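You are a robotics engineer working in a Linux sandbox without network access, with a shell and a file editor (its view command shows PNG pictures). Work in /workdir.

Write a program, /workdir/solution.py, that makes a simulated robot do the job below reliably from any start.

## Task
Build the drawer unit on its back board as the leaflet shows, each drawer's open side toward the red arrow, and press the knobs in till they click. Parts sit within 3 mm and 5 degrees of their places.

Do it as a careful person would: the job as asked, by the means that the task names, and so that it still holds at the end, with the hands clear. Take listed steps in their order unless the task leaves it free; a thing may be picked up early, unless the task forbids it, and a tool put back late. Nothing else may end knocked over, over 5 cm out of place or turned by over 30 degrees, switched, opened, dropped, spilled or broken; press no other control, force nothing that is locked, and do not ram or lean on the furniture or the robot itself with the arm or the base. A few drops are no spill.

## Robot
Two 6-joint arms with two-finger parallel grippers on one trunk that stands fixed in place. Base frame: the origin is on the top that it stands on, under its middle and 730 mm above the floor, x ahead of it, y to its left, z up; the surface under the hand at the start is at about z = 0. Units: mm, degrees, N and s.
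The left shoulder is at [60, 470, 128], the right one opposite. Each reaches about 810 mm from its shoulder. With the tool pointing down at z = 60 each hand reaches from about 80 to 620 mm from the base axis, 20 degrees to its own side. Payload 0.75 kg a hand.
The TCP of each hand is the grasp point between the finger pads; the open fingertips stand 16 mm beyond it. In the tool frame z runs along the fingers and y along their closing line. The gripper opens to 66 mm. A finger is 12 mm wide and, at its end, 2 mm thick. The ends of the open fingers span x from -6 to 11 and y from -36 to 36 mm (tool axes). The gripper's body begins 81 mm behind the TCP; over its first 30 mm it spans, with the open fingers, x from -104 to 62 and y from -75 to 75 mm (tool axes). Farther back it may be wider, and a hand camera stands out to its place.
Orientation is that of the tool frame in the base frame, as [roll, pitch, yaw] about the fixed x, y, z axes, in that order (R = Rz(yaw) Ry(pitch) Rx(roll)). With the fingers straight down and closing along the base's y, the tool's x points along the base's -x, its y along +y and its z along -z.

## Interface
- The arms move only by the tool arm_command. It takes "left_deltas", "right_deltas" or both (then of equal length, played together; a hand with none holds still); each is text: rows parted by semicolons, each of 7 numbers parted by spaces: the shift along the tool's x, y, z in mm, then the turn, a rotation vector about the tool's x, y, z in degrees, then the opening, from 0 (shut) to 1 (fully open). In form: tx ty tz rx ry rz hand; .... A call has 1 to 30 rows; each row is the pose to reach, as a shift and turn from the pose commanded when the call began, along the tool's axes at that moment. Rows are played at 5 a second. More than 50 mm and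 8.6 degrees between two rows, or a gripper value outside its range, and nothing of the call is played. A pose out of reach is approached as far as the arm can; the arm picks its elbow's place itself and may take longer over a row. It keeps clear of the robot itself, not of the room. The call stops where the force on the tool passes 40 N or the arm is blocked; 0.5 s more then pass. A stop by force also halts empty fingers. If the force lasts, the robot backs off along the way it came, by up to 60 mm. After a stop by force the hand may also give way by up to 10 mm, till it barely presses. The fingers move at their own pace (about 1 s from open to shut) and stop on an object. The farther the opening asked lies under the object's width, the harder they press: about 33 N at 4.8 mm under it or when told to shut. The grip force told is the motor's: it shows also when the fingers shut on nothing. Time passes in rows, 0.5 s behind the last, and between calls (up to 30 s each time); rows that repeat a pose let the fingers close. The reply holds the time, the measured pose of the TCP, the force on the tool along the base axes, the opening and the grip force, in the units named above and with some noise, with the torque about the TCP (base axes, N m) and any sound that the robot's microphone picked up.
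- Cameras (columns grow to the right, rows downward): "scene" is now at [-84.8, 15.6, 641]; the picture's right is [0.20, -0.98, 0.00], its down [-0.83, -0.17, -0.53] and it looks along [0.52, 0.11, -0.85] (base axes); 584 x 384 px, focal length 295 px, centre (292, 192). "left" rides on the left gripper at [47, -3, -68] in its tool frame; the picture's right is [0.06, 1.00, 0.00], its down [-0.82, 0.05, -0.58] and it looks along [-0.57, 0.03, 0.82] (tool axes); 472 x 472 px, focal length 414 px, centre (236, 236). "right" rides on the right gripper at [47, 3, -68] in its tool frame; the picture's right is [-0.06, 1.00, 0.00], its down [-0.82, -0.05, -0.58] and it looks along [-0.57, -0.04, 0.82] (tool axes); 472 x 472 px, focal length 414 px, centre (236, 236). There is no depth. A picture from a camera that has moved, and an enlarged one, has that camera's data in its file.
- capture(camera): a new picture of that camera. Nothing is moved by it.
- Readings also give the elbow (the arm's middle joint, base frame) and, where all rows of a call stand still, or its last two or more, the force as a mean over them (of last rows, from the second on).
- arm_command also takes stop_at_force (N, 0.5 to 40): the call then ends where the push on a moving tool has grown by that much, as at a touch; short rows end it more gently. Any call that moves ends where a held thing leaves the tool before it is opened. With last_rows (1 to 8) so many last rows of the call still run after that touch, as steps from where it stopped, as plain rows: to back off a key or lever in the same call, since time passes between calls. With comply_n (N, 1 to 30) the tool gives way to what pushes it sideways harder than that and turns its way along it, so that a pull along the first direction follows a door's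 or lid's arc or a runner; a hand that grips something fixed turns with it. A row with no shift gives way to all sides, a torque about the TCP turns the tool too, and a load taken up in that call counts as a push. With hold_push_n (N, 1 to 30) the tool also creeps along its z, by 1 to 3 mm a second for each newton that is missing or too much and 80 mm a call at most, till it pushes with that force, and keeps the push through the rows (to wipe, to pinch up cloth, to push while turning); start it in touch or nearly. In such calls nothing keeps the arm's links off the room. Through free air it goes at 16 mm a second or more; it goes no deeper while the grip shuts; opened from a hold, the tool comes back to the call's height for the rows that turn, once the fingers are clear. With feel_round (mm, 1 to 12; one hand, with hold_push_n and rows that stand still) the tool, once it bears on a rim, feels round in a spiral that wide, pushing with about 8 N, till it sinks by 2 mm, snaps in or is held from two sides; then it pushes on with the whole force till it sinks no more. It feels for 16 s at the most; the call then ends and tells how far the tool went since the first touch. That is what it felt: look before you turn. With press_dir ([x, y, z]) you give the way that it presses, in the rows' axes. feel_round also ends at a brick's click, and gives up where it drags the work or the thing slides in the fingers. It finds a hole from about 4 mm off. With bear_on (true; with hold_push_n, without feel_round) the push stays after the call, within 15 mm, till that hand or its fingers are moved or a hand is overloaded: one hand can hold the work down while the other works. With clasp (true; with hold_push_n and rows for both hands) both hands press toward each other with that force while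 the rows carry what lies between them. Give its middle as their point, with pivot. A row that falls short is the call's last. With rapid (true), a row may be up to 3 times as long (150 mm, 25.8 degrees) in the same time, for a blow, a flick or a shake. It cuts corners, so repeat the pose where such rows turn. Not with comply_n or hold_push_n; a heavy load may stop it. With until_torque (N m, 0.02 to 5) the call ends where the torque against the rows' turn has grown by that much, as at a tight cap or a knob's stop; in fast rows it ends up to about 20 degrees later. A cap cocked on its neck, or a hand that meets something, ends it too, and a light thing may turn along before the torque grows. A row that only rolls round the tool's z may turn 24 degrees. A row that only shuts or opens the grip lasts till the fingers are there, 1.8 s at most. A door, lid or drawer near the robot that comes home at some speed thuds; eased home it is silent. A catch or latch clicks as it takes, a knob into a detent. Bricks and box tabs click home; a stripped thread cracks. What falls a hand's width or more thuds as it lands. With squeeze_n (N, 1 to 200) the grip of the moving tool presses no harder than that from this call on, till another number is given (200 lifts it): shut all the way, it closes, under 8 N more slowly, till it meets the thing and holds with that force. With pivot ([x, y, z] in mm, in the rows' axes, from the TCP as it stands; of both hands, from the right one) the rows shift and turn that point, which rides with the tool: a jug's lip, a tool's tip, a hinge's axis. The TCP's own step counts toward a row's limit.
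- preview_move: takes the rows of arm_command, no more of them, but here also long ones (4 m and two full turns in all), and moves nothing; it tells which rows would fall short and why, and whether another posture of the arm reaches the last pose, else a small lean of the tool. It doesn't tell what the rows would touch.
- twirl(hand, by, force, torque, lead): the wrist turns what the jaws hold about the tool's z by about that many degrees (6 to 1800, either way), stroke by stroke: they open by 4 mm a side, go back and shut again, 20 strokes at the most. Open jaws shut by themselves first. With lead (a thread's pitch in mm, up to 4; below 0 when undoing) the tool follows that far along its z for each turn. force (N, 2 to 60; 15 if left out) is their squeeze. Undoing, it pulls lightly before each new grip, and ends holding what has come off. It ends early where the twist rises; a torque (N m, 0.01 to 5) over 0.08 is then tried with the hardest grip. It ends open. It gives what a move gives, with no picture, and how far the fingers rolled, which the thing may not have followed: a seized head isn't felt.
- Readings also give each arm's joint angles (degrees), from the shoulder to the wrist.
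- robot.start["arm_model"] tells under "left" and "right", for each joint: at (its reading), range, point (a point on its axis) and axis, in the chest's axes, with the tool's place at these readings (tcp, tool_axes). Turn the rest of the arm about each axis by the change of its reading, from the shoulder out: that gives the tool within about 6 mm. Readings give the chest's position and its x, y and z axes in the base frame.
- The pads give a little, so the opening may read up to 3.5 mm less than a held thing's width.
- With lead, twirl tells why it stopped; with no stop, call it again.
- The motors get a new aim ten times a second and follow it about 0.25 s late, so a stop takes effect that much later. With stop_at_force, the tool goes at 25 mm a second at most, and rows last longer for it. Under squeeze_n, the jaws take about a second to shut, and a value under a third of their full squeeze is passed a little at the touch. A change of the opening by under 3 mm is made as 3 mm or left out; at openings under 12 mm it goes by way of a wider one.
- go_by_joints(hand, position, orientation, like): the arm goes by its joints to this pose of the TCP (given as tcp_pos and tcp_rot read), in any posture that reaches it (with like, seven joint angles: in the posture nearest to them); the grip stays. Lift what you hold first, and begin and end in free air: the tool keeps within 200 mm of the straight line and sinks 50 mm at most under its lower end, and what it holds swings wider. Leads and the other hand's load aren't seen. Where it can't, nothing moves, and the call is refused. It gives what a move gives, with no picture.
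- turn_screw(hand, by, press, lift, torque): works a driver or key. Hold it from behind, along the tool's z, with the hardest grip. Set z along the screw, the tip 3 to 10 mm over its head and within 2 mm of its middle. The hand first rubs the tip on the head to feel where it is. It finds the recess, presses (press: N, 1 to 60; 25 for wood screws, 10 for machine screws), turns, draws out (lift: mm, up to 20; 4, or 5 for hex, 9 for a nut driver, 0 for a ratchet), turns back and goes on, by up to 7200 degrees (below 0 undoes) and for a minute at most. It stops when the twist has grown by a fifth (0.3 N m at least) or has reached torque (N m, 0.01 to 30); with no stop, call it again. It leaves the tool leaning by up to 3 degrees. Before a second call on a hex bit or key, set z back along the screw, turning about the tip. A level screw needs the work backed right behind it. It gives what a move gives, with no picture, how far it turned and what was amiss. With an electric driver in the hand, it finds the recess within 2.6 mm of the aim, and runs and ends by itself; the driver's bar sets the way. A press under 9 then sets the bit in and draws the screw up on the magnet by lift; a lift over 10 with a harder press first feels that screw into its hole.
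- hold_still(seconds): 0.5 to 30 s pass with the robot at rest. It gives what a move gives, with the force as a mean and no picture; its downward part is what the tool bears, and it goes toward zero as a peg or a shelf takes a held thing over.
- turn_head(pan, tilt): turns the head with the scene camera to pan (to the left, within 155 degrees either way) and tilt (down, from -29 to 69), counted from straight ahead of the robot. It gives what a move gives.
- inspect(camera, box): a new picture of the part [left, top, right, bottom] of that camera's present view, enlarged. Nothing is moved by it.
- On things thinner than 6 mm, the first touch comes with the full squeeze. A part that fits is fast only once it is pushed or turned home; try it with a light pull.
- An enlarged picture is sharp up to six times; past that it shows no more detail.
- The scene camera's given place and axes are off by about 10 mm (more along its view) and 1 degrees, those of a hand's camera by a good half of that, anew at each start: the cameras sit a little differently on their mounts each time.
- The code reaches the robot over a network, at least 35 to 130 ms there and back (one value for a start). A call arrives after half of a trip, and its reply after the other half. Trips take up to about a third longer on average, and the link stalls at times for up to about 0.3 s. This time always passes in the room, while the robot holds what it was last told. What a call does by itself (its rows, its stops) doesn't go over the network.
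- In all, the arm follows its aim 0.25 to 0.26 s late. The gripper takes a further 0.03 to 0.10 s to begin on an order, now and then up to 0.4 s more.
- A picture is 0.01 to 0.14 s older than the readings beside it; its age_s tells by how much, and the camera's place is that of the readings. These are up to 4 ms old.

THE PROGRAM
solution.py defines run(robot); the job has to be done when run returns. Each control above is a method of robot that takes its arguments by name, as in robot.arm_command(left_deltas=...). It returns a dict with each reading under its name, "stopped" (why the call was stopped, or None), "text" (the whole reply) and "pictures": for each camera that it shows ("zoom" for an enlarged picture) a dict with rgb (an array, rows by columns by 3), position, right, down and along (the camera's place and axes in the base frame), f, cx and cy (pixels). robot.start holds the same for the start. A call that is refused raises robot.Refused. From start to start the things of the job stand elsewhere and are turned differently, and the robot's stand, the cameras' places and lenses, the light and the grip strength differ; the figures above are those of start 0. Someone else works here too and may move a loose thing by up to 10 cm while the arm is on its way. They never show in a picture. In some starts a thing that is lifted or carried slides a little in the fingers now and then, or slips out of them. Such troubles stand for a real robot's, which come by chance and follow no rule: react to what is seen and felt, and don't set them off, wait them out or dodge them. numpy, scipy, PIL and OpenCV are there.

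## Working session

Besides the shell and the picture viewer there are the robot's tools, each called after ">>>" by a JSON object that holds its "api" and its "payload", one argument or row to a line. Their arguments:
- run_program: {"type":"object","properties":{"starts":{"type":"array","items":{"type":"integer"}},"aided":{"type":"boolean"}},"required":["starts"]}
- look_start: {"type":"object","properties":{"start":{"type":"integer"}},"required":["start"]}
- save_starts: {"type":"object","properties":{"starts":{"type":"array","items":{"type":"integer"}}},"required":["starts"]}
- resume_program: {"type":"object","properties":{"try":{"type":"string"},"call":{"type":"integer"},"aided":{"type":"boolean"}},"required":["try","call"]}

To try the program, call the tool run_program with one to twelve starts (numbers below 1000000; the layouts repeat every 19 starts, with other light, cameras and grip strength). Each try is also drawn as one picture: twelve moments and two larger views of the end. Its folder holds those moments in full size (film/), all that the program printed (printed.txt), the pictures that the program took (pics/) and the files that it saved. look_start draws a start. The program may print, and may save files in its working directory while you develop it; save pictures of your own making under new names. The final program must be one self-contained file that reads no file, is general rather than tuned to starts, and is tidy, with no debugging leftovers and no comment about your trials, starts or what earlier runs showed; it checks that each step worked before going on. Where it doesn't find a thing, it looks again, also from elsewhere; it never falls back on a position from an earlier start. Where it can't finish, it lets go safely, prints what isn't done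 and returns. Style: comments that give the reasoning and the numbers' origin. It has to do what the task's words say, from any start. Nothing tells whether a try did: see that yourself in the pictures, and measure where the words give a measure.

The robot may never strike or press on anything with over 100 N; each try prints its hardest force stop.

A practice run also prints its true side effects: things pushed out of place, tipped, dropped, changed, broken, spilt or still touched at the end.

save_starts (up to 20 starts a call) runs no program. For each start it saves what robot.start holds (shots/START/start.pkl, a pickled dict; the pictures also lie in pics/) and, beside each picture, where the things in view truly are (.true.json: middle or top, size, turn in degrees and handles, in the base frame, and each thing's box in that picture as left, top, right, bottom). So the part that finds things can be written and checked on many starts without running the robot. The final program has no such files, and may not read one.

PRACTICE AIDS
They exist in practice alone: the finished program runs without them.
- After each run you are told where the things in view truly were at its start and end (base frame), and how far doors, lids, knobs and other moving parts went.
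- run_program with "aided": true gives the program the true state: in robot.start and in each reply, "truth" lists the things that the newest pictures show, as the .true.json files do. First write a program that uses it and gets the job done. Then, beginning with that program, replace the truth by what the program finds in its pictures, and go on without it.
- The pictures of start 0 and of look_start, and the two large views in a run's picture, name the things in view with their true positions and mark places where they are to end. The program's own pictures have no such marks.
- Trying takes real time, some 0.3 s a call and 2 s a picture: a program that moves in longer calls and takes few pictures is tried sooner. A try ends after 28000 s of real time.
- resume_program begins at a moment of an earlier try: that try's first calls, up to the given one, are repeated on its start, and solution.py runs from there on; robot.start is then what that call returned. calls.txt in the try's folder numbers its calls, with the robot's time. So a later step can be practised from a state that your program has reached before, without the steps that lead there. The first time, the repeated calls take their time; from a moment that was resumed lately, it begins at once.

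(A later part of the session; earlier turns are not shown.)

```bash
cd /workdir; cat src/f_find.py src/h_survey.py | head -480
```

```text
# ---------------------------------------------------------------- finding things in a picture
def best_of(view, shape, poses, others=()):
    """The share and pose of the best fit among some poses."""
    return max([settle(view, shape, T, others) for T in poses], key=lambda fit: fit[0], default=(0.0, None))


def inside(point, thing, margin=0.0):
    """Whether a point lies over a thing's footprint."""
    corners, local = thing.shape.corners(), apply(inv(thing.T), point)
    return ((local > corners.min(0) - margin) & (local < corners.max(0) + margin))[:2].all()


def find_drawers(view, others, wanted, closer):
    """Drawers that stand on their backs; closer(points) gives a better view. The hole tells a front's way round."""
    def free(T):
        return not any(inside(T[:3, 3], thing, 20 * (thing.name != "drawer")) for thing in others + drawers) \
            and not hidden(apply(T, [[0, 0, FRONT_TOP]]), view.T[:3, 3], others)[0]

    def either_way(view, poses):
        return best_of(view, DRAWER_FRONT, [T @ turn(z=yaw) for T in poses for yaw in (0, 180)])

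    drawers = []
    poses = search(view, DRAWER_FRONT, shift(280, -20), (320, 380), np.arange(0, 360, 12), 4, count=60, apart=30)
    for share, T in sorted((either_way(view, [T]) for T in list(filter(free, poses))[:20]), key=lambda fit: -fit[0])[:wanted + 4]:
        if len(drawers) < wanted and share > 0.5 and free(T):
            near = closer(apply(T, DRAWER.corners()))
            share, T = either_way(near, [T] + search(near, DRAWER_FRONT, T, (16, 16), np.arange(0, 360, 5), 2, count=2, apart=5))
            note('  front', share, T[:2, 3])
            if share > 0.72 and free(T) and settle(near, DRAWER, T, others + drawers, (2, 1.5))[0] > 0.65:
                drawers.append(Thing("drawer", DRAWER, T))
                drawers[-1].view = near
    for drawer in drawers:
        drawer.colour = shade(drawer.view, drawer, others + [each for each in drawers if each is not drawer])
        del drawer.view
    return drawers


def shade(view, drawer, others):
    """A front's colour, if clear, by its rim beside the pale wall under it. Glare can whiten the face, but not the rim."""
    ratios, eye = [], view.T[:3, 3]
    # Of the open side only the walls' edges show, so it serves only where no other side does.
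    for yaw, depth, along in ((90, 28.5, 19), (-90, 28.5, 19), (180, 23.5, 23), (0, 23.5, 26)):
        side = drawer.T @ turn(z=yaw)
        if unit(eye - apply(side, [0, 0, 82])) @ side[:3, 1] > 0.12 and (yaw or not ratios):
            rim, wall = (apply(side, [[x, y, z] for x in np.linspace(-along, along, 7 if yaw else 2)])
                         for y, z in ((depth + 2.1, 81), (depth + 0.1, 45)))
            free = ~hidden(wall, eye, others)
            ratios += list((view.colours(view.project(rim)).sum(1) / view.colours(view.project(wall)).sum(1))[free])
    ratio = np.median(ratios) if ratios else np.nan
    note('  shade', float(ratio))
    return "dark" if ratio < 0.62 else "pale" if ratio > 0.74 else None


def not_mat(view):
    red, green, blue = np.moveaxis(cv2.GaussianBlur(view.rgb, (0, 0), 1.5), -1, 0)
    return ((red > green - 3) & (red > blue - 3) & (red > 40)).astype(np.uint8)


def unexplained(view, things, blinds):
    """The pixels near wood that don't lie on the edge of a known thing; the leaflet's drawings count for little."""
    heed = cv2.dilate(not_mat(view), np.ones((9, 9))).astype(np.float32)
    for thing in things:
        if thing.name == "leaflet":
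            pixels = view.project([point for point in apply(thing.T, LEAFLET.cloud(30)) if apply(inv(view.T), point)[2] > 20])
            heed *= 1 - 0.7 * cv2.fillConvexPoly(np.zeros_like(heed), cv2.convexHull(pixels.astype(np.int32)), 1)
        points, _ = visible_edges(view, view.T, thing.shape, thing.T, [each for each in things + blinds if each is not thing], 1)
        for point in apply(thing.T, points):
            radius = 1.5 + 0.8 * view.f / np.linalg.norm(point - view.T[:3, 3])
            cv2.circle(heed, view.project(point).astype(int), round(radius), 0, -1)
    return heed


# A board comes to rest on the table, in the rack's slots, on its rails or on the unit.
UNIT_TOP = BACK_THICK + WALL_TOP
BOARD_FALLS = [(turn(x=angle), level) for level, angles in ((0, (-75, -60, -45, -30, 30, 45, 60, 75, 90)), (8, [0]),
                                                           (RAIL_TOP, range(-75, 91, 15)), (UNIT_TOP, [90])) for angle in angles]
DRAWER_FALLS = [(turn(*axis * angle), level) for level, angles in ((0, range(-75, 91, 15)), (UNIT_TOP, [90]))
                for angle in angles for axis in np.eye(3)[:2]]


def leaning(shape, neighbour, side, angle, foot, along, give):
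    """The pose of a board that leans on one in the rack, which gives way by some mm; foot: the height that it stands at."""
    (_, half, top), (_, thick, height), cos = shape.corners().max(0), neighbour.shape.corners().max(0), np.cos(np.radians(angle))
    foot -= neighbour.T[2, 3]
    below = min(top, (height - foot) / cos)
    return neighbour.T @ shift(along, side * (thick - give), foot + below * cos) @ turn(x=side * angle) @ shift(0, side * half, -below)


def fit_in_views(views, shape, place, spread, others):
    """The merit and the pose of a fit of place(x) to views, given as pairs of a view and what of the arms is in it."""
    @lru_cache(maxsize=1)
    def poses(*x):      # a hand's camera may be off by a millimetre or two
        errors = np.reshape((0, 0, 0) + x[len(spread):], (-1, 3))
        return [shift(*error) @ view.T for (view, _), error in zip(views, errors)], place(np.array(x[:len(spread)]))

    fit = Fit([(view, shape, lambda x, k=k: (poses(*x)[0][k], poses(*x)[1]), others + blinds)
               for k, (view, blinds) in enumerate(views)], spread + [1] * 3 * (len(views) - 1), (12, 9, 6, 4, 2.5, 1.5))
    return fit.merit * (fit.hits.sum() > 0.65 * max(100, fit.expected.sum())), poses(*fit.x)[1]


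def find_leaning(views, shape, point, others):
    """The best fit for a board that has fallen near a point and leans on one in the rack."""
    fits = [(0, None)]
    for board in (each for each in others if (each.name, each.shape) in RACK_ORDER):
        along, across, _ = apply(inv(board.T), point)
        side = np.sign(across)
        # Its foot is in a slot's mouth or on the rails; its neighbour stands, or leans by the play in its own slot.
        for *start, spin in product((12, 20, 28), (20, RAIL_TOP), (along - 8, along + 8), (0.5, 4.8), (0, 180)) if abs(across) < 60 else ():
            rest = [each for each in others if each is not board] + [Thing("", board.shape, board.T @ turn(x=0.7 * side * start[3]))]
            fits.append(fit_in_views(views, shape, lambda x: leaning(shape, board, side, *start + x[:4]) @ turn(z=spin + x[4]),
                                     [4, 1, 12, 1, 1], rest))
    return max(fits, key=lambda fit: fit[0])


def find_fallen(views, shape, rests, point, others):
    """The best fit for a thing that has come to rest within 17 cm of a point.

    rests: pairs of a tilt and the height of what it rests on. A plain block of the thing's size is tried with these,
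    all over the table; then the thing is fitted freely.
    """
    middle, half = (each[0, :, 0] for each in shape.extents())
    block = Shape().block(*half[:2], -half[2], half[2])

    def room(T, shape):
        points = apply(T, shape.cloud())
        return min(clearance(points, others), points[:, 2].min())

    spots = point * [1, 1, 0] + np.mgrid[-170:171:5, -170:171:5, :1].reshape(3, -1).T
    for view, blinds in views:
        view.heed = unexplained(view, others, blinds)
    poses = [flat(*point[:2], yaw, level - apply(tilt, block.corners())[:, 2].min()) @ tilt
             for tilt, level in rests for yaw in np.arange(0, 180, 7.5)]
    scores, starts = sum(scan(view, block, poses, spots - point * [1, 1, 0], 5, True) for view, _ in views), []
    for k, spot in zip(*np.unravel_index(np.argsort(-scores, axis=None)[:3000], scores.shape)):
        T = slid(poses[k], *(spots[spot] - point)[:2], 0)
        if len(starts) < 10 and room(T, block) > -7 and all(abs(apply(T, block.corners()) - apply(each, block.corners())).max() > 14 for each in starts):
            starts.append(T)
    # These lie up to 10 mm and 10 degrees off, which is more than a fit is sure to bridge among so many edges.
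    steps, closer = np.random.default_rng(0).normal(size=(2500, 6)), starts
    for size in (6, 4, 2.5):
        moves = np.array([from_step(size * step) for step in steps])
        closer = [likeliest([view for view, _ in views], Thing("", block, T), T @ moves, others, 1)[0] for T in closer]
    fits = [fit_in_views(views, shape, lambda x: T @ flip @ from_step(x) @ shift(*-middle), [10] * 6, others)
            for T in starts + closer for flip in (np.eye(4), turn(x=180), turn(y=180), turn(z=180))]
    fits = [(merit, T) for merit, T in fits if room(T, shape) > -4 and clearance(apply(T, [middle]), others) > 0]
    fits.append((0, None) if shape is DRAWER else find_leaning(views, shape, point, others))
    note('  fallen', round(fits[-1][0]), [round(fit[0]) for fit in sorted(fits, key=lambda fit: -fit[0]) if fit[0]][:12])
    return max(fits, key=lambda fit: fit[0])


def find_lean(view, wall, others):
    """By how much a side board leans outward; 0 if it is hidden."""
    fit = max((Fit([(view, SIDE_BOARD, lambda x: (view.T, wall.seat @ turn(x=x[0])), others)], [5], (4, 2.5, 1.5), [start])
               for start in (0, 3, 6, 9, -4)), key=lambda fit: fit.merit)
    note('  lean', fit.x, fit.hits, fit.expected)
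    return fit.x[0] * (fit.share > 0.7 and fit.hits[0] > 30)


def brass(rgb):
    """Brass is a far deeper yellow than any of the woods."""
    red, green, blue = np.moveaxis(rgb + 1.0, -1, 0)
    return (blue < 0.42 * red) & (green > 0.55 * red) & (green < 1.05 * red) & (red > 35)


def level_under(spot, things):
    """The height of the highest top over a spot of the table."""
    tops = [0.0]
    for thing in things:
        x, y, _ = apply(inv(thing.T), spot)
        tops += [thing.T[2, 3] + high[2] for low, high in thing.shape.boxes if low[0] < x < high[0] and low[1] < y < high[1]]
    return max(tops)


# How a knob may rest: the turn of its axis from upright, the height of its neck, and by how much it has to fit better
# than the usual two. It lies on its head's side or tipped onto its peg; a fallen one may have its peg up, on something
# or in the air.
KNOB_RESTS = [(90, 9, 0), (73, 8.7, 0.03), (115, 12, 0.1), (140, 13, 0.1), (180, 11, 0.1)]


def knob_silhouette(view, T):
    """The pixels that a knob covers, with its neck at T: those of its peg, its neck and its head."""
    mask, points = np.zeros(view.size[::-1], np.uint8), KNOB_ABOUT_NECK.samples[:, :3]
    pixels, radii = view.project(apply(T, points)).astype(np.int32), np.hypot(*points.T[:2])
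    for part in (radii < 4.5, (radii > 4.5) & (radii < 6.5), radii > 6.5):
        cv2.fillConvexPoly(mask, cv2.convexHull(pixels[part]), 1)
    return mask


def covering(view, patch, middle, T):
    """How well a knob covers a patch of the picture once it has been slid to its middle, and that pose."""
    moments = cv2.moments(knob_silhouette(view, T), True)
    centre = np.array([moments["m10"], moments["m01"]]) / max(moments["m00"], 1) + 0.5
    T = shift(*view.on_level(middle, T[2, 3]) - view.on_level(centre, T[2, 3])) @ T
    covered = knob_silhouette(view, T) > 0
    return np.count_nonzero(covered & patch) / np.count_nonzero(covered | patch), T


def find_knobs(view, others, blinds):
    """The shares and poses of knobs that stand in their strip's holes, or rest on the table, the strip or the unit.

    The fits start from the poses that best cover a patch of brass, since among edges a highlight may mislead;
    and from those that best fall on edges, since a patch may be part of a knob or two of them.
    """
    found, pixel = [], np.linalg.norm(view.on_level(view.size / 2, 0) - view.T[:3, 3]) / view.f
    mask = cv2.morphologyEx(brass(cv2.GaussianBlur(view.rgb, (0, 0), 1.0)).astype(np.uint8), cv2.MORPH_CLOSE, np.ones((9, 9)))
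    view.heed = cv2.dilate(mask, np.ones((1 + 2 * round(2.5 / pixel),) * 2))
    for (middle, area, patch), level in product(blobs(mask, 50 / pixel ** 2), (0, 17, BACK_THICK + FRONT_TOP)):
        for tilt, height, doubt in KNOB_RESTS + [(0, 8, 0)] * (level == 17):
            spot, yaws = view.on_level(middle, level + height + 5 * (tilt == 0)), range(0, 360, 12 if tilt % 180 else 360)
            if abs(level_under(spot, others) - level) > (2 if tilt else 18):
                continue
            rest = shift(*spot[:2], level + height) @ turn(y=-tilt)
            covers = sorted((covering(view, patch, middle, slid(rest, 0, 0, yaw)) for yaw in yaws), key=lambda cover: -cover[0])
            starts = search(view, KNOB_ABOUT_NECK, rest, [np.sqrt(area) * pixel * 0.6 + 4] * 2, yaws, 1.5, count=3, apart=4)
            for start, reaches in product(starts + [T for _, T in covers[:3]], ((4, 2.5, 1.5), (9, 6, 4, 2.5, 1.5))):
                def place(x):
                    return view.T, slid(start, *x[:3]) @ turn(y=x[3])

                fit = Fit([(view, KNOB_ABOUT_NECK, place, others + blinds)], [8, 8, 10, 2 if tilt else 0.1], reaches)
                T = place(fit.x)[1] @ shift(z=-15)
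                if fit.hits[0] > 20 and (clearance(apply(T, KNOB.cloud()), others) > -4 if tilt else level_under(T[:3, 3], others) == 17):
                    found.append((fit.share - doubt - 0.1 * (level > 0 and tilt > 0), T))
    return best_knobs(found)


def best_knobs(found):
    """Of the shares and poses for one knob, the best."""
    knobs = []
    for share, T in sorted(found, key=lambda fit: -fit[0]):
        if share > 0.55 and not any(same_knob(T, each) for _, each in knobs):
            knobs.append((share, T))
    return knobs


def same_knob(first, second):
    """Whether two poses have their heads, which are 18 mm thick, in one place."""
    return np.linalg.norm(apply(first, [0, 0, 20]) - apply(second, [0, 0, 20])) < 16


# ---------------------------------------------------------------- knowing what is where
def region(x, y, z):
    return np.array([[i, j, k] for i in x for j in y for k in z], float)


class Bench(Rig):
    """Finds the things on the table, and finds them again when they have been moved."""

    def __init__(self, robot):
        super().__init__(robot)
        self.unit, self.walls, self.done, self.todo = None, [], [], list(STEPS)
        self.lost = []                      # the parts that have got away, where they were last seen
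        self.left_at = None                 # the arm and the place where the present step's part may have been let go

    def holder(self):
        return next((arm for arm in self.arms if arm.held), None)

    def named(self, *names):
        return [thing for thing in self.things if thing.name in names]

    def nearest_arm(self, point):
        return min((arm for arm in self.arms if not arm.held), key=lambda arm: np.linalg.norm(point - arm.shoulder))

    def left_over(self, kind, colour=None):
        """How many parts of a kind are still to be taken up."""
        return sum(step.kind is kind and colour in (None, step.colour) for step in self.todo[bool(self.holder() or self.left_at):])

    def missing(self, kind):
        return max(0, self.left_over(kind) - len(self.named(kind.name)))

    def prepare(self):
        for arm in self.arms[::-1]:
            self.park(arm)
        for pan, tilt in ((0, 58), (0, 53), (-10, 61), (10, 56)):
            self.robot.turn_head(pan=pan, tilt=tilt)
            self.scene, self.things = View(self.robot.capture(camera="scene")["pictures"]["scene"]), self.things[:1]
            if self.find_back_board() and self.find_fixtures():
                break
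        for name in ("unit", "rack", "strip"):
            if not self.named(name):
                raise Trouble("the %s isn't to be seen" % name.replace("unit", "back board"))
        self.find_drawers()
        strip = self.named("strip")[0].T[:3, 3]
        drawers = np.mean([each.T[:3, 3] for each in self.named("drawer")] + [strip] * 3, axis=0)
        middle = apply(self.unit.T, [0, 12, 0])
        self.learn(self.right, [drawers + [0, 0, 30], strip + [0, -60, 0], middle])
        self.learn(self.left, [middle, self.named("cross board")[0].T[:3, 3] + [40, 0, 50]])
        self.find_drawers()

    def find_back_board(self):
        """Finds the back board, and by its known size the scene camera's true height and lean."""
        for T in search(self.scene, BACK_BOARD, flat(290, 50, 0, BACK_THICK), (240, 380), np.arange(0, 360, 6), 7, count=3):
            view = self.scene_view(apply(T, BACK_BOARD.corners()), margin=12)
            T = settle(view, BACK_BOARD, T, reaches=(16, 12, 8, 5))[1]
            # The camera's given place is least sure along its view, so it is tried nearer and farther, too.
            sight = unit(apply(inv(view.T), T[:3, 3]))
            fit = max((Fit([(view, BACK_BOARD, lambda x: (view.T @ from_step(x), T), ())], [10, 10, 20, 1.5, 1.5, 1.5],
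                           (10, 7, 4, 2.5, 4, 2.5, 1.5), [*ahead * sight, 0, 0, 0]) for ahead in (0, -20, 20, -40, 40)),
                      key=lambda fit: fit.share)
            note('back board', fit.share, T[:2, 3], heading(T), fit.x)
            if fit.share > 0.7:
                self.scene.T = view.T @ from_step(fit.x)
                self.unit = Thing("unit", BACK_BOARD, T)
                self.things.append(self.unit)
                return True
        return False

    def find_fixtures(self):
        """Finds what stands in a row with the kit; gives whether none of it is missing."""
        shares = []
        for name, shape, T, reach in (("rack", RACK, shift(330, 330), (150, 270)),
                                      ("leaflet", LEAFLET, shift(520, 50) @ LEAFLET_LEAN, (90, 280)),
                                      ("leaflet", LEAFLET, shift(500, -650) @ LEAFLET_LEAN, (90, 200)),
                                      ("tray", TRAY, shift(330, -420), (120, 220)),
                                      ("strip", STRIP, shift(330, -250), (120, 220))):
            poses = search(self.scene, shape, T, reach, np.arange(-9, 9.1, 1.5), 4, count=3, apart=15)
            share, T = best_of(self.scene, shape, poses)
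            if share > 0.5 and name != "leaflet":
                share, T = settle(self.scene_view(apply(T, shape.corners()), margin=6), shape, T)
            note(name, share, T[:2, 3], heading(T))
            shares.append(share)
            if share > 0.5 and name == "rack":
                self.things += [Thing(name, RAILS, T)] + [Thing(*board, T @ place) for board, place in zip(RACK_ORDER, RACK_PLACES)]
            elif share > 0.5:
                self.things += [Thing(name, shape, T)] + [Thing("next door", NEXT_DOOR, T)] * (name == "tray")
        return min(shares) > 0.5

    def look_from(self, arm, point, turned, height):
        """Brings a hand's camera over a point; gives whether there is room and reach for that."""
        tool = self.looking_at(arm, point, turned, height)
        q = arm.reach(tool)
        if q is None or arm.stretch(tool) > FULL_STRETCH - 10 or self.room(arm, q, FULL_OPENING) < 25:
            return False
        self.park(self.other(arm))
        arm.aim_opening = FULL_OPENING
        self.travel(arm, tool)
        return True

    def learn(self, arm, points):
        """Calibrates an arm: it looks at the first point from three sides, and once at each further one."""
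        for point, wanted in zip(points, range(3, 9)):
            for turned in (0, 60, -60, 30, -30, 90, -90):
                if len(arm.sightings) < wanted and self.look_from(arm, point, turned, 200):
                    self.sight(arm)
        if len(arm.sightings) < 2:
            raise Trouble("the %s hand's camera doesn't find the things" % arm.side)

    def still_there(self, thing):
        """Looks for a thing where it was; gives whether it was found."""
        view, others = self.scene_view(thing.corners, margin=8), self.besides(thing) + self.left.blinds + self.right.blinds
        share, T = max((settle(view, thing.shape, thing.T, others, reaches) for reaches in ((4, 2.5, 1.5), (10, 7, 4, 2.5, 1.5))),
                       key=lambda fit: fit[0])
        note('again', thing.name, share, to_step(inv(thing.T) @ T))
        if share > 0.7:
            thing.T = T
        return share > 0.7

    def find_unit(self):
        """Looks for the unit where it was, and up to 12 cm round there."""
        unit = self.unit
        if not self.still_there(unit):
            view = self.scene_view(unit.corners, margin=60)
            share, T = best_of(view, unit.shape, search(view, unit.shape, unit.T, (120, 120), np.arange(-60, 61, 4), 4, 3, 12))
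            if share < 0.4:
                raise Trouble("the unit isn't to be seen")
            view = self.scene_view(apply(T, unit.shape.corners()), margin=8)
            unit.T = settle(view, unit.shape, T, self.besides(unit), (8, 5, 3, 1.5))[1]

    def find_part(self, part):
        """Looks round where a board or a drawer was, from the head and from above; gives whether it was found."""
        for arm in self.arms:
            self.park(arm)
        point = part.corners.mean(0) * [1, 1, 0] + [0, 0, 30]
        views = [(self.scene_view(point + region((-170, 170), (-170, 170), (-30, 60))), self.left.blinds + self.right.blinds)]
        arm = self.nearest_arm(point)
        for turns in ((0, 30, -30), (80, 110, 50), (-80, -110, -50)):
            if any(self.look_from(arm, point, turned, height) for height in (230, 180) for turned in turns):
                views.append((self.hand_view(arm), arm.blinds))
            merit, T = find_fallen(views, part.shape, DRAWER_FALLS if part.shape is DRAWER else BOARD_FALLS, point, self.things)
            if merit > 15:      # a chance fit to other things' edges reaches about 10
                break
        if merit < 4:
            return False
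        part.T, part.fallen = T, part.shape is not DRAWER or lean(T) > 4 or abs(T[2, 3]) > 5
        if not part.fallen:
            part.T = flat(*T[:2, 3], heading(T))
            part.colour = shade(views[0][0], part, self.things + views[0][1]) or part.colour
        note('found', part.name, part.T[:3, 3], lean(T), part.colour)
        self.things.append(part)
        return True

    def find_drawers(self):
        """While some are missing: the whole table, then its quarters, enlarged more, and then through the hands' cameras."""
        quarters = [(x, y) for x in ((-20, 310), (230, 570)) for y in ((-330, 30), (-50, 300))]
        for x, y in [((-20, 570), (-250, 250))] + quarters:
            if self.missing(DRAWERS):
                for arm in self.arms:
                    self.park(arm)
                view = self.scene_view(region(x, y, (0, 90)))
                self.things += find_drawers(view, list(self.things), self.missing(DRAWERS), self.scene_view)
        for point in region((150, 300, 450), (-170, 0, 170), [FRONT_TOP]):
            arm = self.nearest_arm(point)
            if self.missing(DRAWERS) and arm.sightings and any(self.look_from(arm, point, 0, height) for height in (260, 200)):
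                view = self.hand_view(arm)
                self.things += find_drawers(view, self.things + arm.blinds, self.missing(DRAWERS), lambda points: view)
        # Where one colour is complete, those whose colour isn't clear have the other.
        for colour, rest in (("dark", "pale"), ("pale", "dark")):
            if sum(each.colour == colour for each in self.named("drawer")) == self.left_over(DRAWERS, colour):
                for each in self.named("drawer"):
                    each.colour = each.colour or rest
        note('drawers', [(d.T[:2, 3].round(), round(heading(d.T)), d.colour) for d in self.named("drawer")])

    def find_knobs(self):
        """The scene camera shows where there is brass; a hand's camera, from near by, how each knob lies."""
        self.things = self.besides(*self.named("knob"))
        for arm in self.arms:
            self.park(arm)
        strip, points = self.named("strip")[0].T, []
        for corners in (apply(strip, region((-150, 190), (-120, 30), (0, 30))), region((40, 560), (-350, 400), (0, 30))):
            view = self.scene_view(corners)
            least = 60 * (view.f / 750) ** 2        # a quarter of a knob's head
            points += [view.on_level(middle, 15) for middle, _, _ in blobs(brass(cv2.GaussianBlur(view.rgb, (0, 0), 0.7)), least)]
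        # The tray's screws are brass too, and the rack's rails and the leaflets' drawings may look so.
        points = [(point, 90) for point in points if not any(inside(point, each, 3) for each in self.named("tray", "unit"))
                  and not hidden([point], self.scene.T[:3, 3], self.named("rack", "leaflet", "next door"))[0]]
        # Then where the scene camera can't see them: behind the strip, and round where one has fallen.
        points += [(point, 90) for point in apply(strip, [[x, -35, 15] for x in (-110, 0, 110)])]
        points += [(part.T[:3, 3] * [1, 1, 0] + [x, y, 15], 200) for part in self.lost if part.shape is KNOB
                   for x, y in ((0, 0), (110, 0), (-110, 0), (0, 110), (0, -110))]
        note('brass', [np.round(point[:2]).tolist() for point, _ in points])
        found, looked, wanted = [], [], self.left_over(KNOBS)
        turns = np.roll((0, 90, -90), len(self.lost))       # after a loss, from another side than before
        for point, height in points:
            sure = [apply(T, [0, 0, 15]) for share, T in found if share > 0.68]
            if len(sure) < wanted and all(np.linalg.norm(point - each) > 20 for each in sure + looked):
                looked.append(point)
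                arm = self.nearest_arm(point)
                if any(self.look_from(arm, point, turned, height + more) for more in (0, 80) for turned in turns):
                    found = best_knobs(found + find_knobs(self.hand_view(arm), self.things, arm.blinds))
        for share, T in found[:wanted]:
            note('  knob', T[:3, 3], T[:3, 2], share)
            self.things.append(Thing("knob", KNOB, T))

    def lose(self, thing):
        self.things = self.besides(thing)
        self.lost.append(thing)

    def find_lost(self):
        self.lost = [part for part in self.lost
                     if part.shape is KNOB or self.missing(KINDS[part.name]) and not self.find_part(part)]
        for arm in self.arms:
            self.park(arm)

    def survey(self):
        """Looks at all that may have been moved. Knobs are looked for when they are needed."""
        for arm in self.arms:
            self.park(arm)
        self.find_unit()
        self.things = self.besides(*self.named("knob"))
        parts = [thing for thing in self.things if thing.name in KINDS]
        self.find_lost()        # first, since what has fallen may hide the others
        # A board in the rack may be hidden by one that has fallen, but can't have gone far.
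        moved = [part for part in parts if not self.still_there(part) and (part.fallen or part.shape is DRAWER)]
        for part in moved:
            self.lose(part)
        if moved:
            self.find_lost()
        self.find_drawers()
```

```bash
cd /workdir; cat src/g_kinds.py
```

```text
# ---------------------------------------------------------------- how each kind of part is held and put in
class Grip(namedtuple("Grip", "cost T width opening cock", defaults=[0])):
    """T: the tool in the frame of the held part. cock: by how much the fingers stand askew to its faces before they shut."""

    @property
    def aim(self):
        return self.T @ shift(z=TIP / 2) @ turn(x=self.cock) @ shift(z=-TIP / 2) if self.cock else self.T


def grips(point, depth, width, gap, tilts, flips=(0, 180), cost=0.0, lean_cost=0.4):
    """Grips across a part's y, the fingertips `depth` beyond a point and open by `gap` on each side.

    Leaning the hand lengthens the arm's reach, but takes room: each degree off the first tilt has a cost.
    """
    return [Grip(cost + lean_cost * abs(tilt - tilts[0]),
                 shift(*point) @ turn(y=tilt) @ turn(z=flip) @ DOWN @ shift(*[0, 0, depth] - PAD),
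                 width, min(width + 2 * gap, FULL_OPENING)) for tilt in tilts for flip in flips]


TILTS = (0, 10, -10, 20, -20, 30, -30, 40, -40)


def board_grips(thickness, top, depth, offsets):
    return [grip for x in offsets
            for grip in grips((x, 0, top - depth), 0, thickness, 7, TILTS, cost=0.3 * (abs(x) - abs(offsets[0])))]


def board_rescues(half, top):
    """Grips for a board that has fallen: at its middle or a corner, deep or shallow, with the jaws wide or narrow.

    The hand is too broad to lie parallel to a board that lies on the rails. Its jaws are set round the edge askew
    instead, and turn the board as they shut.
    """
    sides = [(x, tilt) for x in (0, half[0] - 22) for tilt in (-20, 0, 20, 40, 55)] + [(half[0] - 22, 70)]
    return [Grip(cost + 0.6 * abs(cock) + 0.15 * abs(tilt) + 0.05 * x, grip.T, grip.width, grip.opening + 0.4 * abs(cock), cock)
            for (x, tilt), s, (depth, gap, cost), cock
            in product(sides, (1, -1), ((24, 7, 0), (13, 7, 12), (13, 3, 22)), (0, 12, -12, 24, -24, 35, -35, 44, -44)) if x or s > 0
            for grip in grips((s * x, 0, top - depth), 0, 2 * half[1], gap, (s * tilt,))]


# A drawer is held by its front: across its height, deep and with the jaws wide or, in a tight spot, less deep and narrow;
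# else across its width.
DRAWER_TILTS = TILTS + (50, -50, 60, -60)
DRAWER_GRIPS = [grip._replace(T=turn(z=yaw) @ grip.T)
                for yaw, width, depth, gap, cost in ((0, 51, 18, 7.5, 0), (0, 51, 13, 7.5, 6), (0, 51, 13, 4, 12), (90, 61, 13, 2.5, 20))
                for grip in grips((0, 0, FRONT_TOP - depth), 0, width, gap, DRAWER_TILTS, cost=cost)]
# One that has fallen may have to be laid elsewhere first: by its middle out of a tight spot, by its back if that is up.
DRAWER_RESCUES = [grip._replace(T=turn(z=yaw) @ grip.T)
                  for yaw, width, z, tilts in ((90, 57, 45, (90, -90, 70, -70)), (0, 47, 45, (90, -90)), (90, 57, 18, (135, -135, 150, -150)))
                  for grip in grips((0, 0, z), 0, width, 4.5, tilts, cost=60, lean_cost=0)]
DRAWER_RESTS = [np.eye(4)] + [shift(z=depth) @ turn(x=90) @ turn(z=yaw) @ shift(z=-44) for yaw, depth in ((0, 24.5), (180, 24.5), (90, 29.5), (-90, 29.5))]

# A knob that is held at 45 degrees to its axis can be taken lying and put in standing; the hand's camera is then on
# the side of the head, since the other side of the hand is too bulky to go near the table. The grips across it serve
# mainly to fetch a knob from a tight spot: by the head, by the neck, or end to end. The last are for one on its head.
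KNOB_GRIPS = grips((0, 0, 20), 4.5, 18, 6, (45, 40, 50, 30, 15), (0,))
for gap, cost in ((6, 8), (3, 12)):
    KNOB_GRIPS += grips((0, 0, 20), 5, 18, gap, (90, 75, 105), cost=cost, lean_cost=0.1) \
        + grips((0, 0, 2), 5, 12, gap, (90,), cost=cost + 10) + grips((0, 0, 13), 5, KNOB_TOP, gap, (90,), (90, -90), cost + 6)
KNOB_GRIPS += grips((0, 0, 18), 4, 18, 6, (135, 150, 120), cost=25)


class Kind:
    """A kind of part that goes straight down into a slot, cell or hole with half a millimetre of play.

    The arm is good to about 1 mm only. So the part is leant until one lower corner leads, that corner is dipped
    well inside the opening and drawn against its walls, and the part is righted about it while the walls guide it.
    An entry is a list of phases, with a fresh look after each, and a phase is a list of rows. A row is: that corner's
    shift along and across the part (from its place, outward) and its height over the rim; the roll and pitch; how far
    the other end trails across; the push along, across and up in N; where the push acts (1 at the corner, -1 at the
    other end); and the rows of time that the step takes.

    rim, pauses, drops: the heights over its seat at which the part enters, at which it is looked at on its way
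    down, and from which it may be left to slide home where the fingers have no room to follow.
    """

    def __init__(self, name, shape, half, rim, entry, grips, pauses=(), drops=(0,), sides=(1, -1), rests=(), rescues=()):
        self.name, self.shape, self.half, self.rim, self.entry = name, shape, half, rim, entry
        self.pauses, self.drops, self.top = pauses, drops, shape.corners()[:, 2].max()
        self.corners = [np.array([i * half[0], j * half[1], 0]) for i in (1, -1) for j in sides]
        self.rests = rests              # how it is set down on the table, the proper way first; a board goes in the rack
        self.grips = sorted(grips, key=lambda grip: grip.cost)
        self.rescues = sorted(grips + list(rescues) if rests else board_rescues(half, self.top), key=lambda grip: grip.cost)

    def step(self, target, corner, along, across, up, roll=0, pitch=0, trail=0, push=(0, 0, 0), where=0, rows=1):
        """The part's pose for an entry row, with the push, its point and the rows."""
        i, j = np.sign(corner[:2])
        T = target @ shift(*(corner + [i * along, j * across, self.rim + up])) \
            @ turn(z=i * j * np.degrees(trail / (2 * self.half[0]))) @ turn(y=i * pitch) @ turn(x=-j * roll) @ shift(*-corner)
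        return T, target[:3, :3] @ (np.array(push) * [i, j, 1]), apply(T, corner * [where, 1, 1]), rows

    def level(self, height, push=(0, 0, -1), rows=1):
        """The row that holds the part straight over its seat."""
        return 0, 0, height - self.rim, 0, 0, 0, push, 0, rows

    def height(self, offset):
        """How high the part's highest lower corner is, from its pose as seen from its seat."""
        return max(apply(offset, [corner, -corner])[:, 2].max() for corner in self.corners)

    def fault(self, phase, offset, corner):
        """0 if a phase of the entry has worked; else by how much to shift it along, outward, at the next try."""
        along, across, up = (apply(offset, corner) - corner) * [*np.sign(corner[:2]), 1] - [0, 0, self.rim]
        if phase < len(self.entry) - 1:
            # The corner has stayed on top of the wall, or has gone down beside the notch and on past it.
            return 1.3 if along < -2.7 or up < -1.2 and across > 2.2 else -1.3 * (up > -1.2)
        return 0.8 * (self.height(offset) > self.rim - min(4, 0.3 * self.rim))        # the other end has stayed on top

    def alike(self, T):
        """The poses that look the same as T. A lying knob may be gripped aslant, to keep one finger off a wall."""
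        if self.shape in (SIDE_BOARD, CROSS_BOARD):
            return [T, T @ shift(z=self.top) @ turn(y=180)]
        if self.shape is not KNOB:
            return [T]
        if abs(T[2, 2]) > 0.9:
            return [T @ turn(z=spin) for spin in range(0, 360, 30)]
        upward = T @ turn(z=np.degrees(np.arctan2(T[2, 1], T[2, 0])))
        return [upward @ turn(z=spin) for spin in (0, 20, -20)]


# Rolled by 12 degrees, a 12 mm board wedges 3.6 mm deep in its groove, with both lower edges under the rim.
GROOVE_ENTRY = [[(-5, -4.5, 4, 12, 4, 0, (0, 0, 0), 1, 3),
                 (-5, -4, -2.5, 12, 4, 0, (0, 0, -1), 1, 3),
                 (-4, 0, -3.5, 10, 4, 0, (0, 1.2, -2), 1, 3),
                 (-3, 0, -4.5, 0, 4, 0, (0, 1.2, -2), 1, 5),
                 (0, 0, -4.5, 0, 3.5, 0, (1, 1.2, -2), 1, 3),
                 (0, 0, -6, 0, 0, 0, (1, 0.8, -2), 1, 5),
                 (0, 0, -8, 0, 0, 0, (0.3, 0, -4), 0, 3),
                 (0, 0, -8, 0, 0, 0, (0, 0, -4), 0, 2)]]


def slot_entry(half, rim):
    """Back into the rack, whose slots are open at the ends; `rim` is the one that the rows count from."""
    return [[(0, -aside * half, SLOT_DEPTH + up - rim, roll, 0, 0, push, 0, rows) for aside, up, roll, push, rows in phase] for phase in
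            (((0.8, 4, 12, (0, 0, 0), 2), (0.8, -2.5, 12, (0, 0, 0), 4), (0, -3.5, 10, (0, 1.2, -1), 4),
              (0, -4.5, 0, (0, 1.2, -1.5), 6), (0, -6, 0, (0, -0.6, -1.5), 3)),
             ((0, -SLOT_DEPTH, 0, (0, 0, -1), 6), (0, -SLOT_DEPTH, 0, (0, 0, -1), 2)))]


def notch_entry(half, roll, pitch, out, push):
    """Into two notches, one end after the other; between them the leading end goes `out` and presses by `push`.

    The first touch swivels a long board between the pads, so it is looked at again before the other end goes down.
    """
    # Where it is pushed outward, the corner starts farther in, and is rolled less so as to slide freely in its notch.
    aside, inset, eased, deep = 0.75 * half + 0.3, 1.4 + 0.7 * push, roll - 3 * push, 2.7 + push
    # The corner is dipped without a push, since in free air a newton moves the soft arm by 3 to 4 mm.
    return [[(-inset, -aside, 3, roll, pitch, 0, (0, 0, 0), 1, 2),
             (-inset, -aside, -3, roll, pitch, 0, (0, 0, 0), 1, 4),
             (-1.4, -aside / 2, -deep, roll, pitch, 0, (0.3 * push, 0.2, -0.7), 1, 2),
             (push - 1.4, 0, -deep, eased, pitch, 0, (push, 1, -1), 1, 3)],
            [(out, 0, -deep, eased, pitch * 0.6, aside * 0.7, (push, 0.7, -0.7), 1, 3),
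             (out, 0, -2.7, eased, 0.3, aside * 0.7, (push, 0.7, -1), 0.3, 3),
             (out, 0, -2.7, eased, -0.2, 0, (push, 1.3, -1.5), -0.3, 3),
             (out, 0, -4, 0, 0, 0, (push, 1, -1.5), 0, 6)]
            + [(out / 2, 0, -6, 0, 0, 0, (push, side, -1), -0.4, 3) for side in (-1, 1)]
            + [(0, 0, -9, 0, 0, 0, (0, 0, -0.5), 0, 3)]]


# Leant by 10 degrees both ways, a drawer's other corners stay 3 mm over the rim while the first is drawn to the walls.
CELL_ENTRY = [[(-3, -3, 4, 10, 9, 0, (0, 0, 0), 1, 3),
               (-3, -3, -5.5, 10, 9, 0, (0, 0, 0), 1, 3),
               (0, 0, -5.5, 10, 9, 0, (0.9, 0.9, 0), 1, 4),
               (0, 0, -5.5, 9, 8, 0, (0.9, 0.9, 0), 1, 2),
               (0, 0, -6.5, 0, 0, 0, (0.8, 0.8, -0.5), 1, 7),
               (0.5, 0.5, -11, 0, 0, 0, (0, 0, -0.5), 0, 3)]]

# A hole is countersunk, so a peg finds it by itself from 2 mm off; it is drawn round a small circle to find it from more.
HOLE_ENTRY = [[(0, 0, 2, 0, 0, 0, (0, 0, 0), 0, 3), (0, 0, -3, 0, 0, 0, (0, 0, -1), 0, 3)]
              + [(0, 0, -4, 0, 0, 0, (x, y, -2), 0, 1) for x, y in ((1, 0), (0, 1), (-1, 0), (0, -1), (1, 0))]
              + [(0, 0, -6, 0, 0, 0, (0, 0, -3), 0, 4)]]

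# A side board leans outward at a touch, so what goes between the two is shifted by a third of a notch's depth;
# the cross boards stand fast. These lead with their inner edge, since a push outward would tip a side board.
SIDES = Kind("side board", SIDE_BOARD, (71, 6), GROOVE_DEPTH, GROOVE_ENTRY, board_grips(12, 83, 32, (0, 14, -14, 28, -28, 42, -42)))
CROSSES = Kind("cross board", CROSS_BOARD, (96.5, 6), 83, notch_entry(6, 12, 3.5, 1.2, 0),
               board_grips(12, 83, 32, (0, 20, -20)), (45, 25), (0, 5), sides=(1,))
LONGS = Kind("long divider", LONG_DIVIDER, (96.5, 3), WALL_TOP, notch_entry(3, 15, 3.5, 1.2, 0),
             board_grips(6, 75, 32, (0,)), (40, 20), (0, 8, 16))
# A short divider's slot meets the long one's 37 mm over its seat. It is held over that slot, since a push beside it
# tips the whole frame, and so has to be let go before the fingers come down on the long divider.
SHORTS = Kind("short divider", SHORT_DIVIDER, (54.5, 3), WALL_TOP, notch_entry(3, 15, 5, 0, 0.9),
              board_grips(6, 75, 24, (0,)), (41, 32.5), (27, 31))
# A drawer is let go while the fingers are still clear of its neighbours' fronts, and slides down by itself.
DRAWERS = Kind("drawer", DRAWER, (28.5, 23.5), WALL_TOP, CELL_ENTRY, DRAWER_GRIPS, drops=(6, 12, 18, 24),
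               rests=DRAWER_RESTS, rescues=DRAWER_RESCUES)
KNOBS = Kind("knob", KNOB, (3, 3), PEG, HOLE_ENTRY, KNOB_GRIPS, drops=(0, 3), sides=(1,), rests=[LYING])
KINDS = {kind.name: kind for kind in (SIDES, CROSSES, LONGS, SHORTS, DRAWERS, KNOBS)}

# The back board is drawn over the table by a strip between a groove and its edge, with one finger in the groove.
BACK_GRIPS = [grip._replace(T=turn(z=yaw) @ grip.T)
              for yaw, inner, outer, aside in ((0, 63.25, 105, 60), (180, 63.25, 80, 60), (90, 105.25, 115, 30), (-90, 105.25, 115, 30))
              for x in (0, aside, -aside)
              for grip in grips((x, (inner + outer) / 2, -5), 0, outer - inner, 3.5, TILTS[:7], cost=0.1 * abs(x))]

# The leaflet's steps 2 to 7. Each place comes with all the ways round in which a part may take it.
Step = namedtuple("Step", "kind places colour", defaults=[None])
CELLS = [("dark" if (column + row) % 2 == 0 else "pale", shift(64 * (column - 1), 27 - 54 * row))
         for row in (0, 1) for column in (0, 1, 2)]
STEPS = [Step(SIDES, [flat(s * SIDE_X, 0, 90 * s, -GROOVE_DEPTH)]) for s in (1, -1)] \
    + [Step(CROSSES, [flat(0, s * CROSS_Y, 90 + 90 * s, -GROOVE_DEPTH)]) for s in (1, -1)] \
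    + [Step(LONGS, [flat(0, 0, yaw) for yaw in (0, 180)])] \
    + [Step(SHORTS, [flat(s * DIVIDER_X, 0, yaw) for yaw in (90, -90)]) for s in (1, -1)] \
    + [Step(DRAWERS, [cell], colour) for colour, cell in CELLS] \
    + [Step(KNOBS, KNOBS.alike(cell @ shift(0, HOLE_Y, FRONT_TOP - PEG))) for _, cell in CELLS]
```

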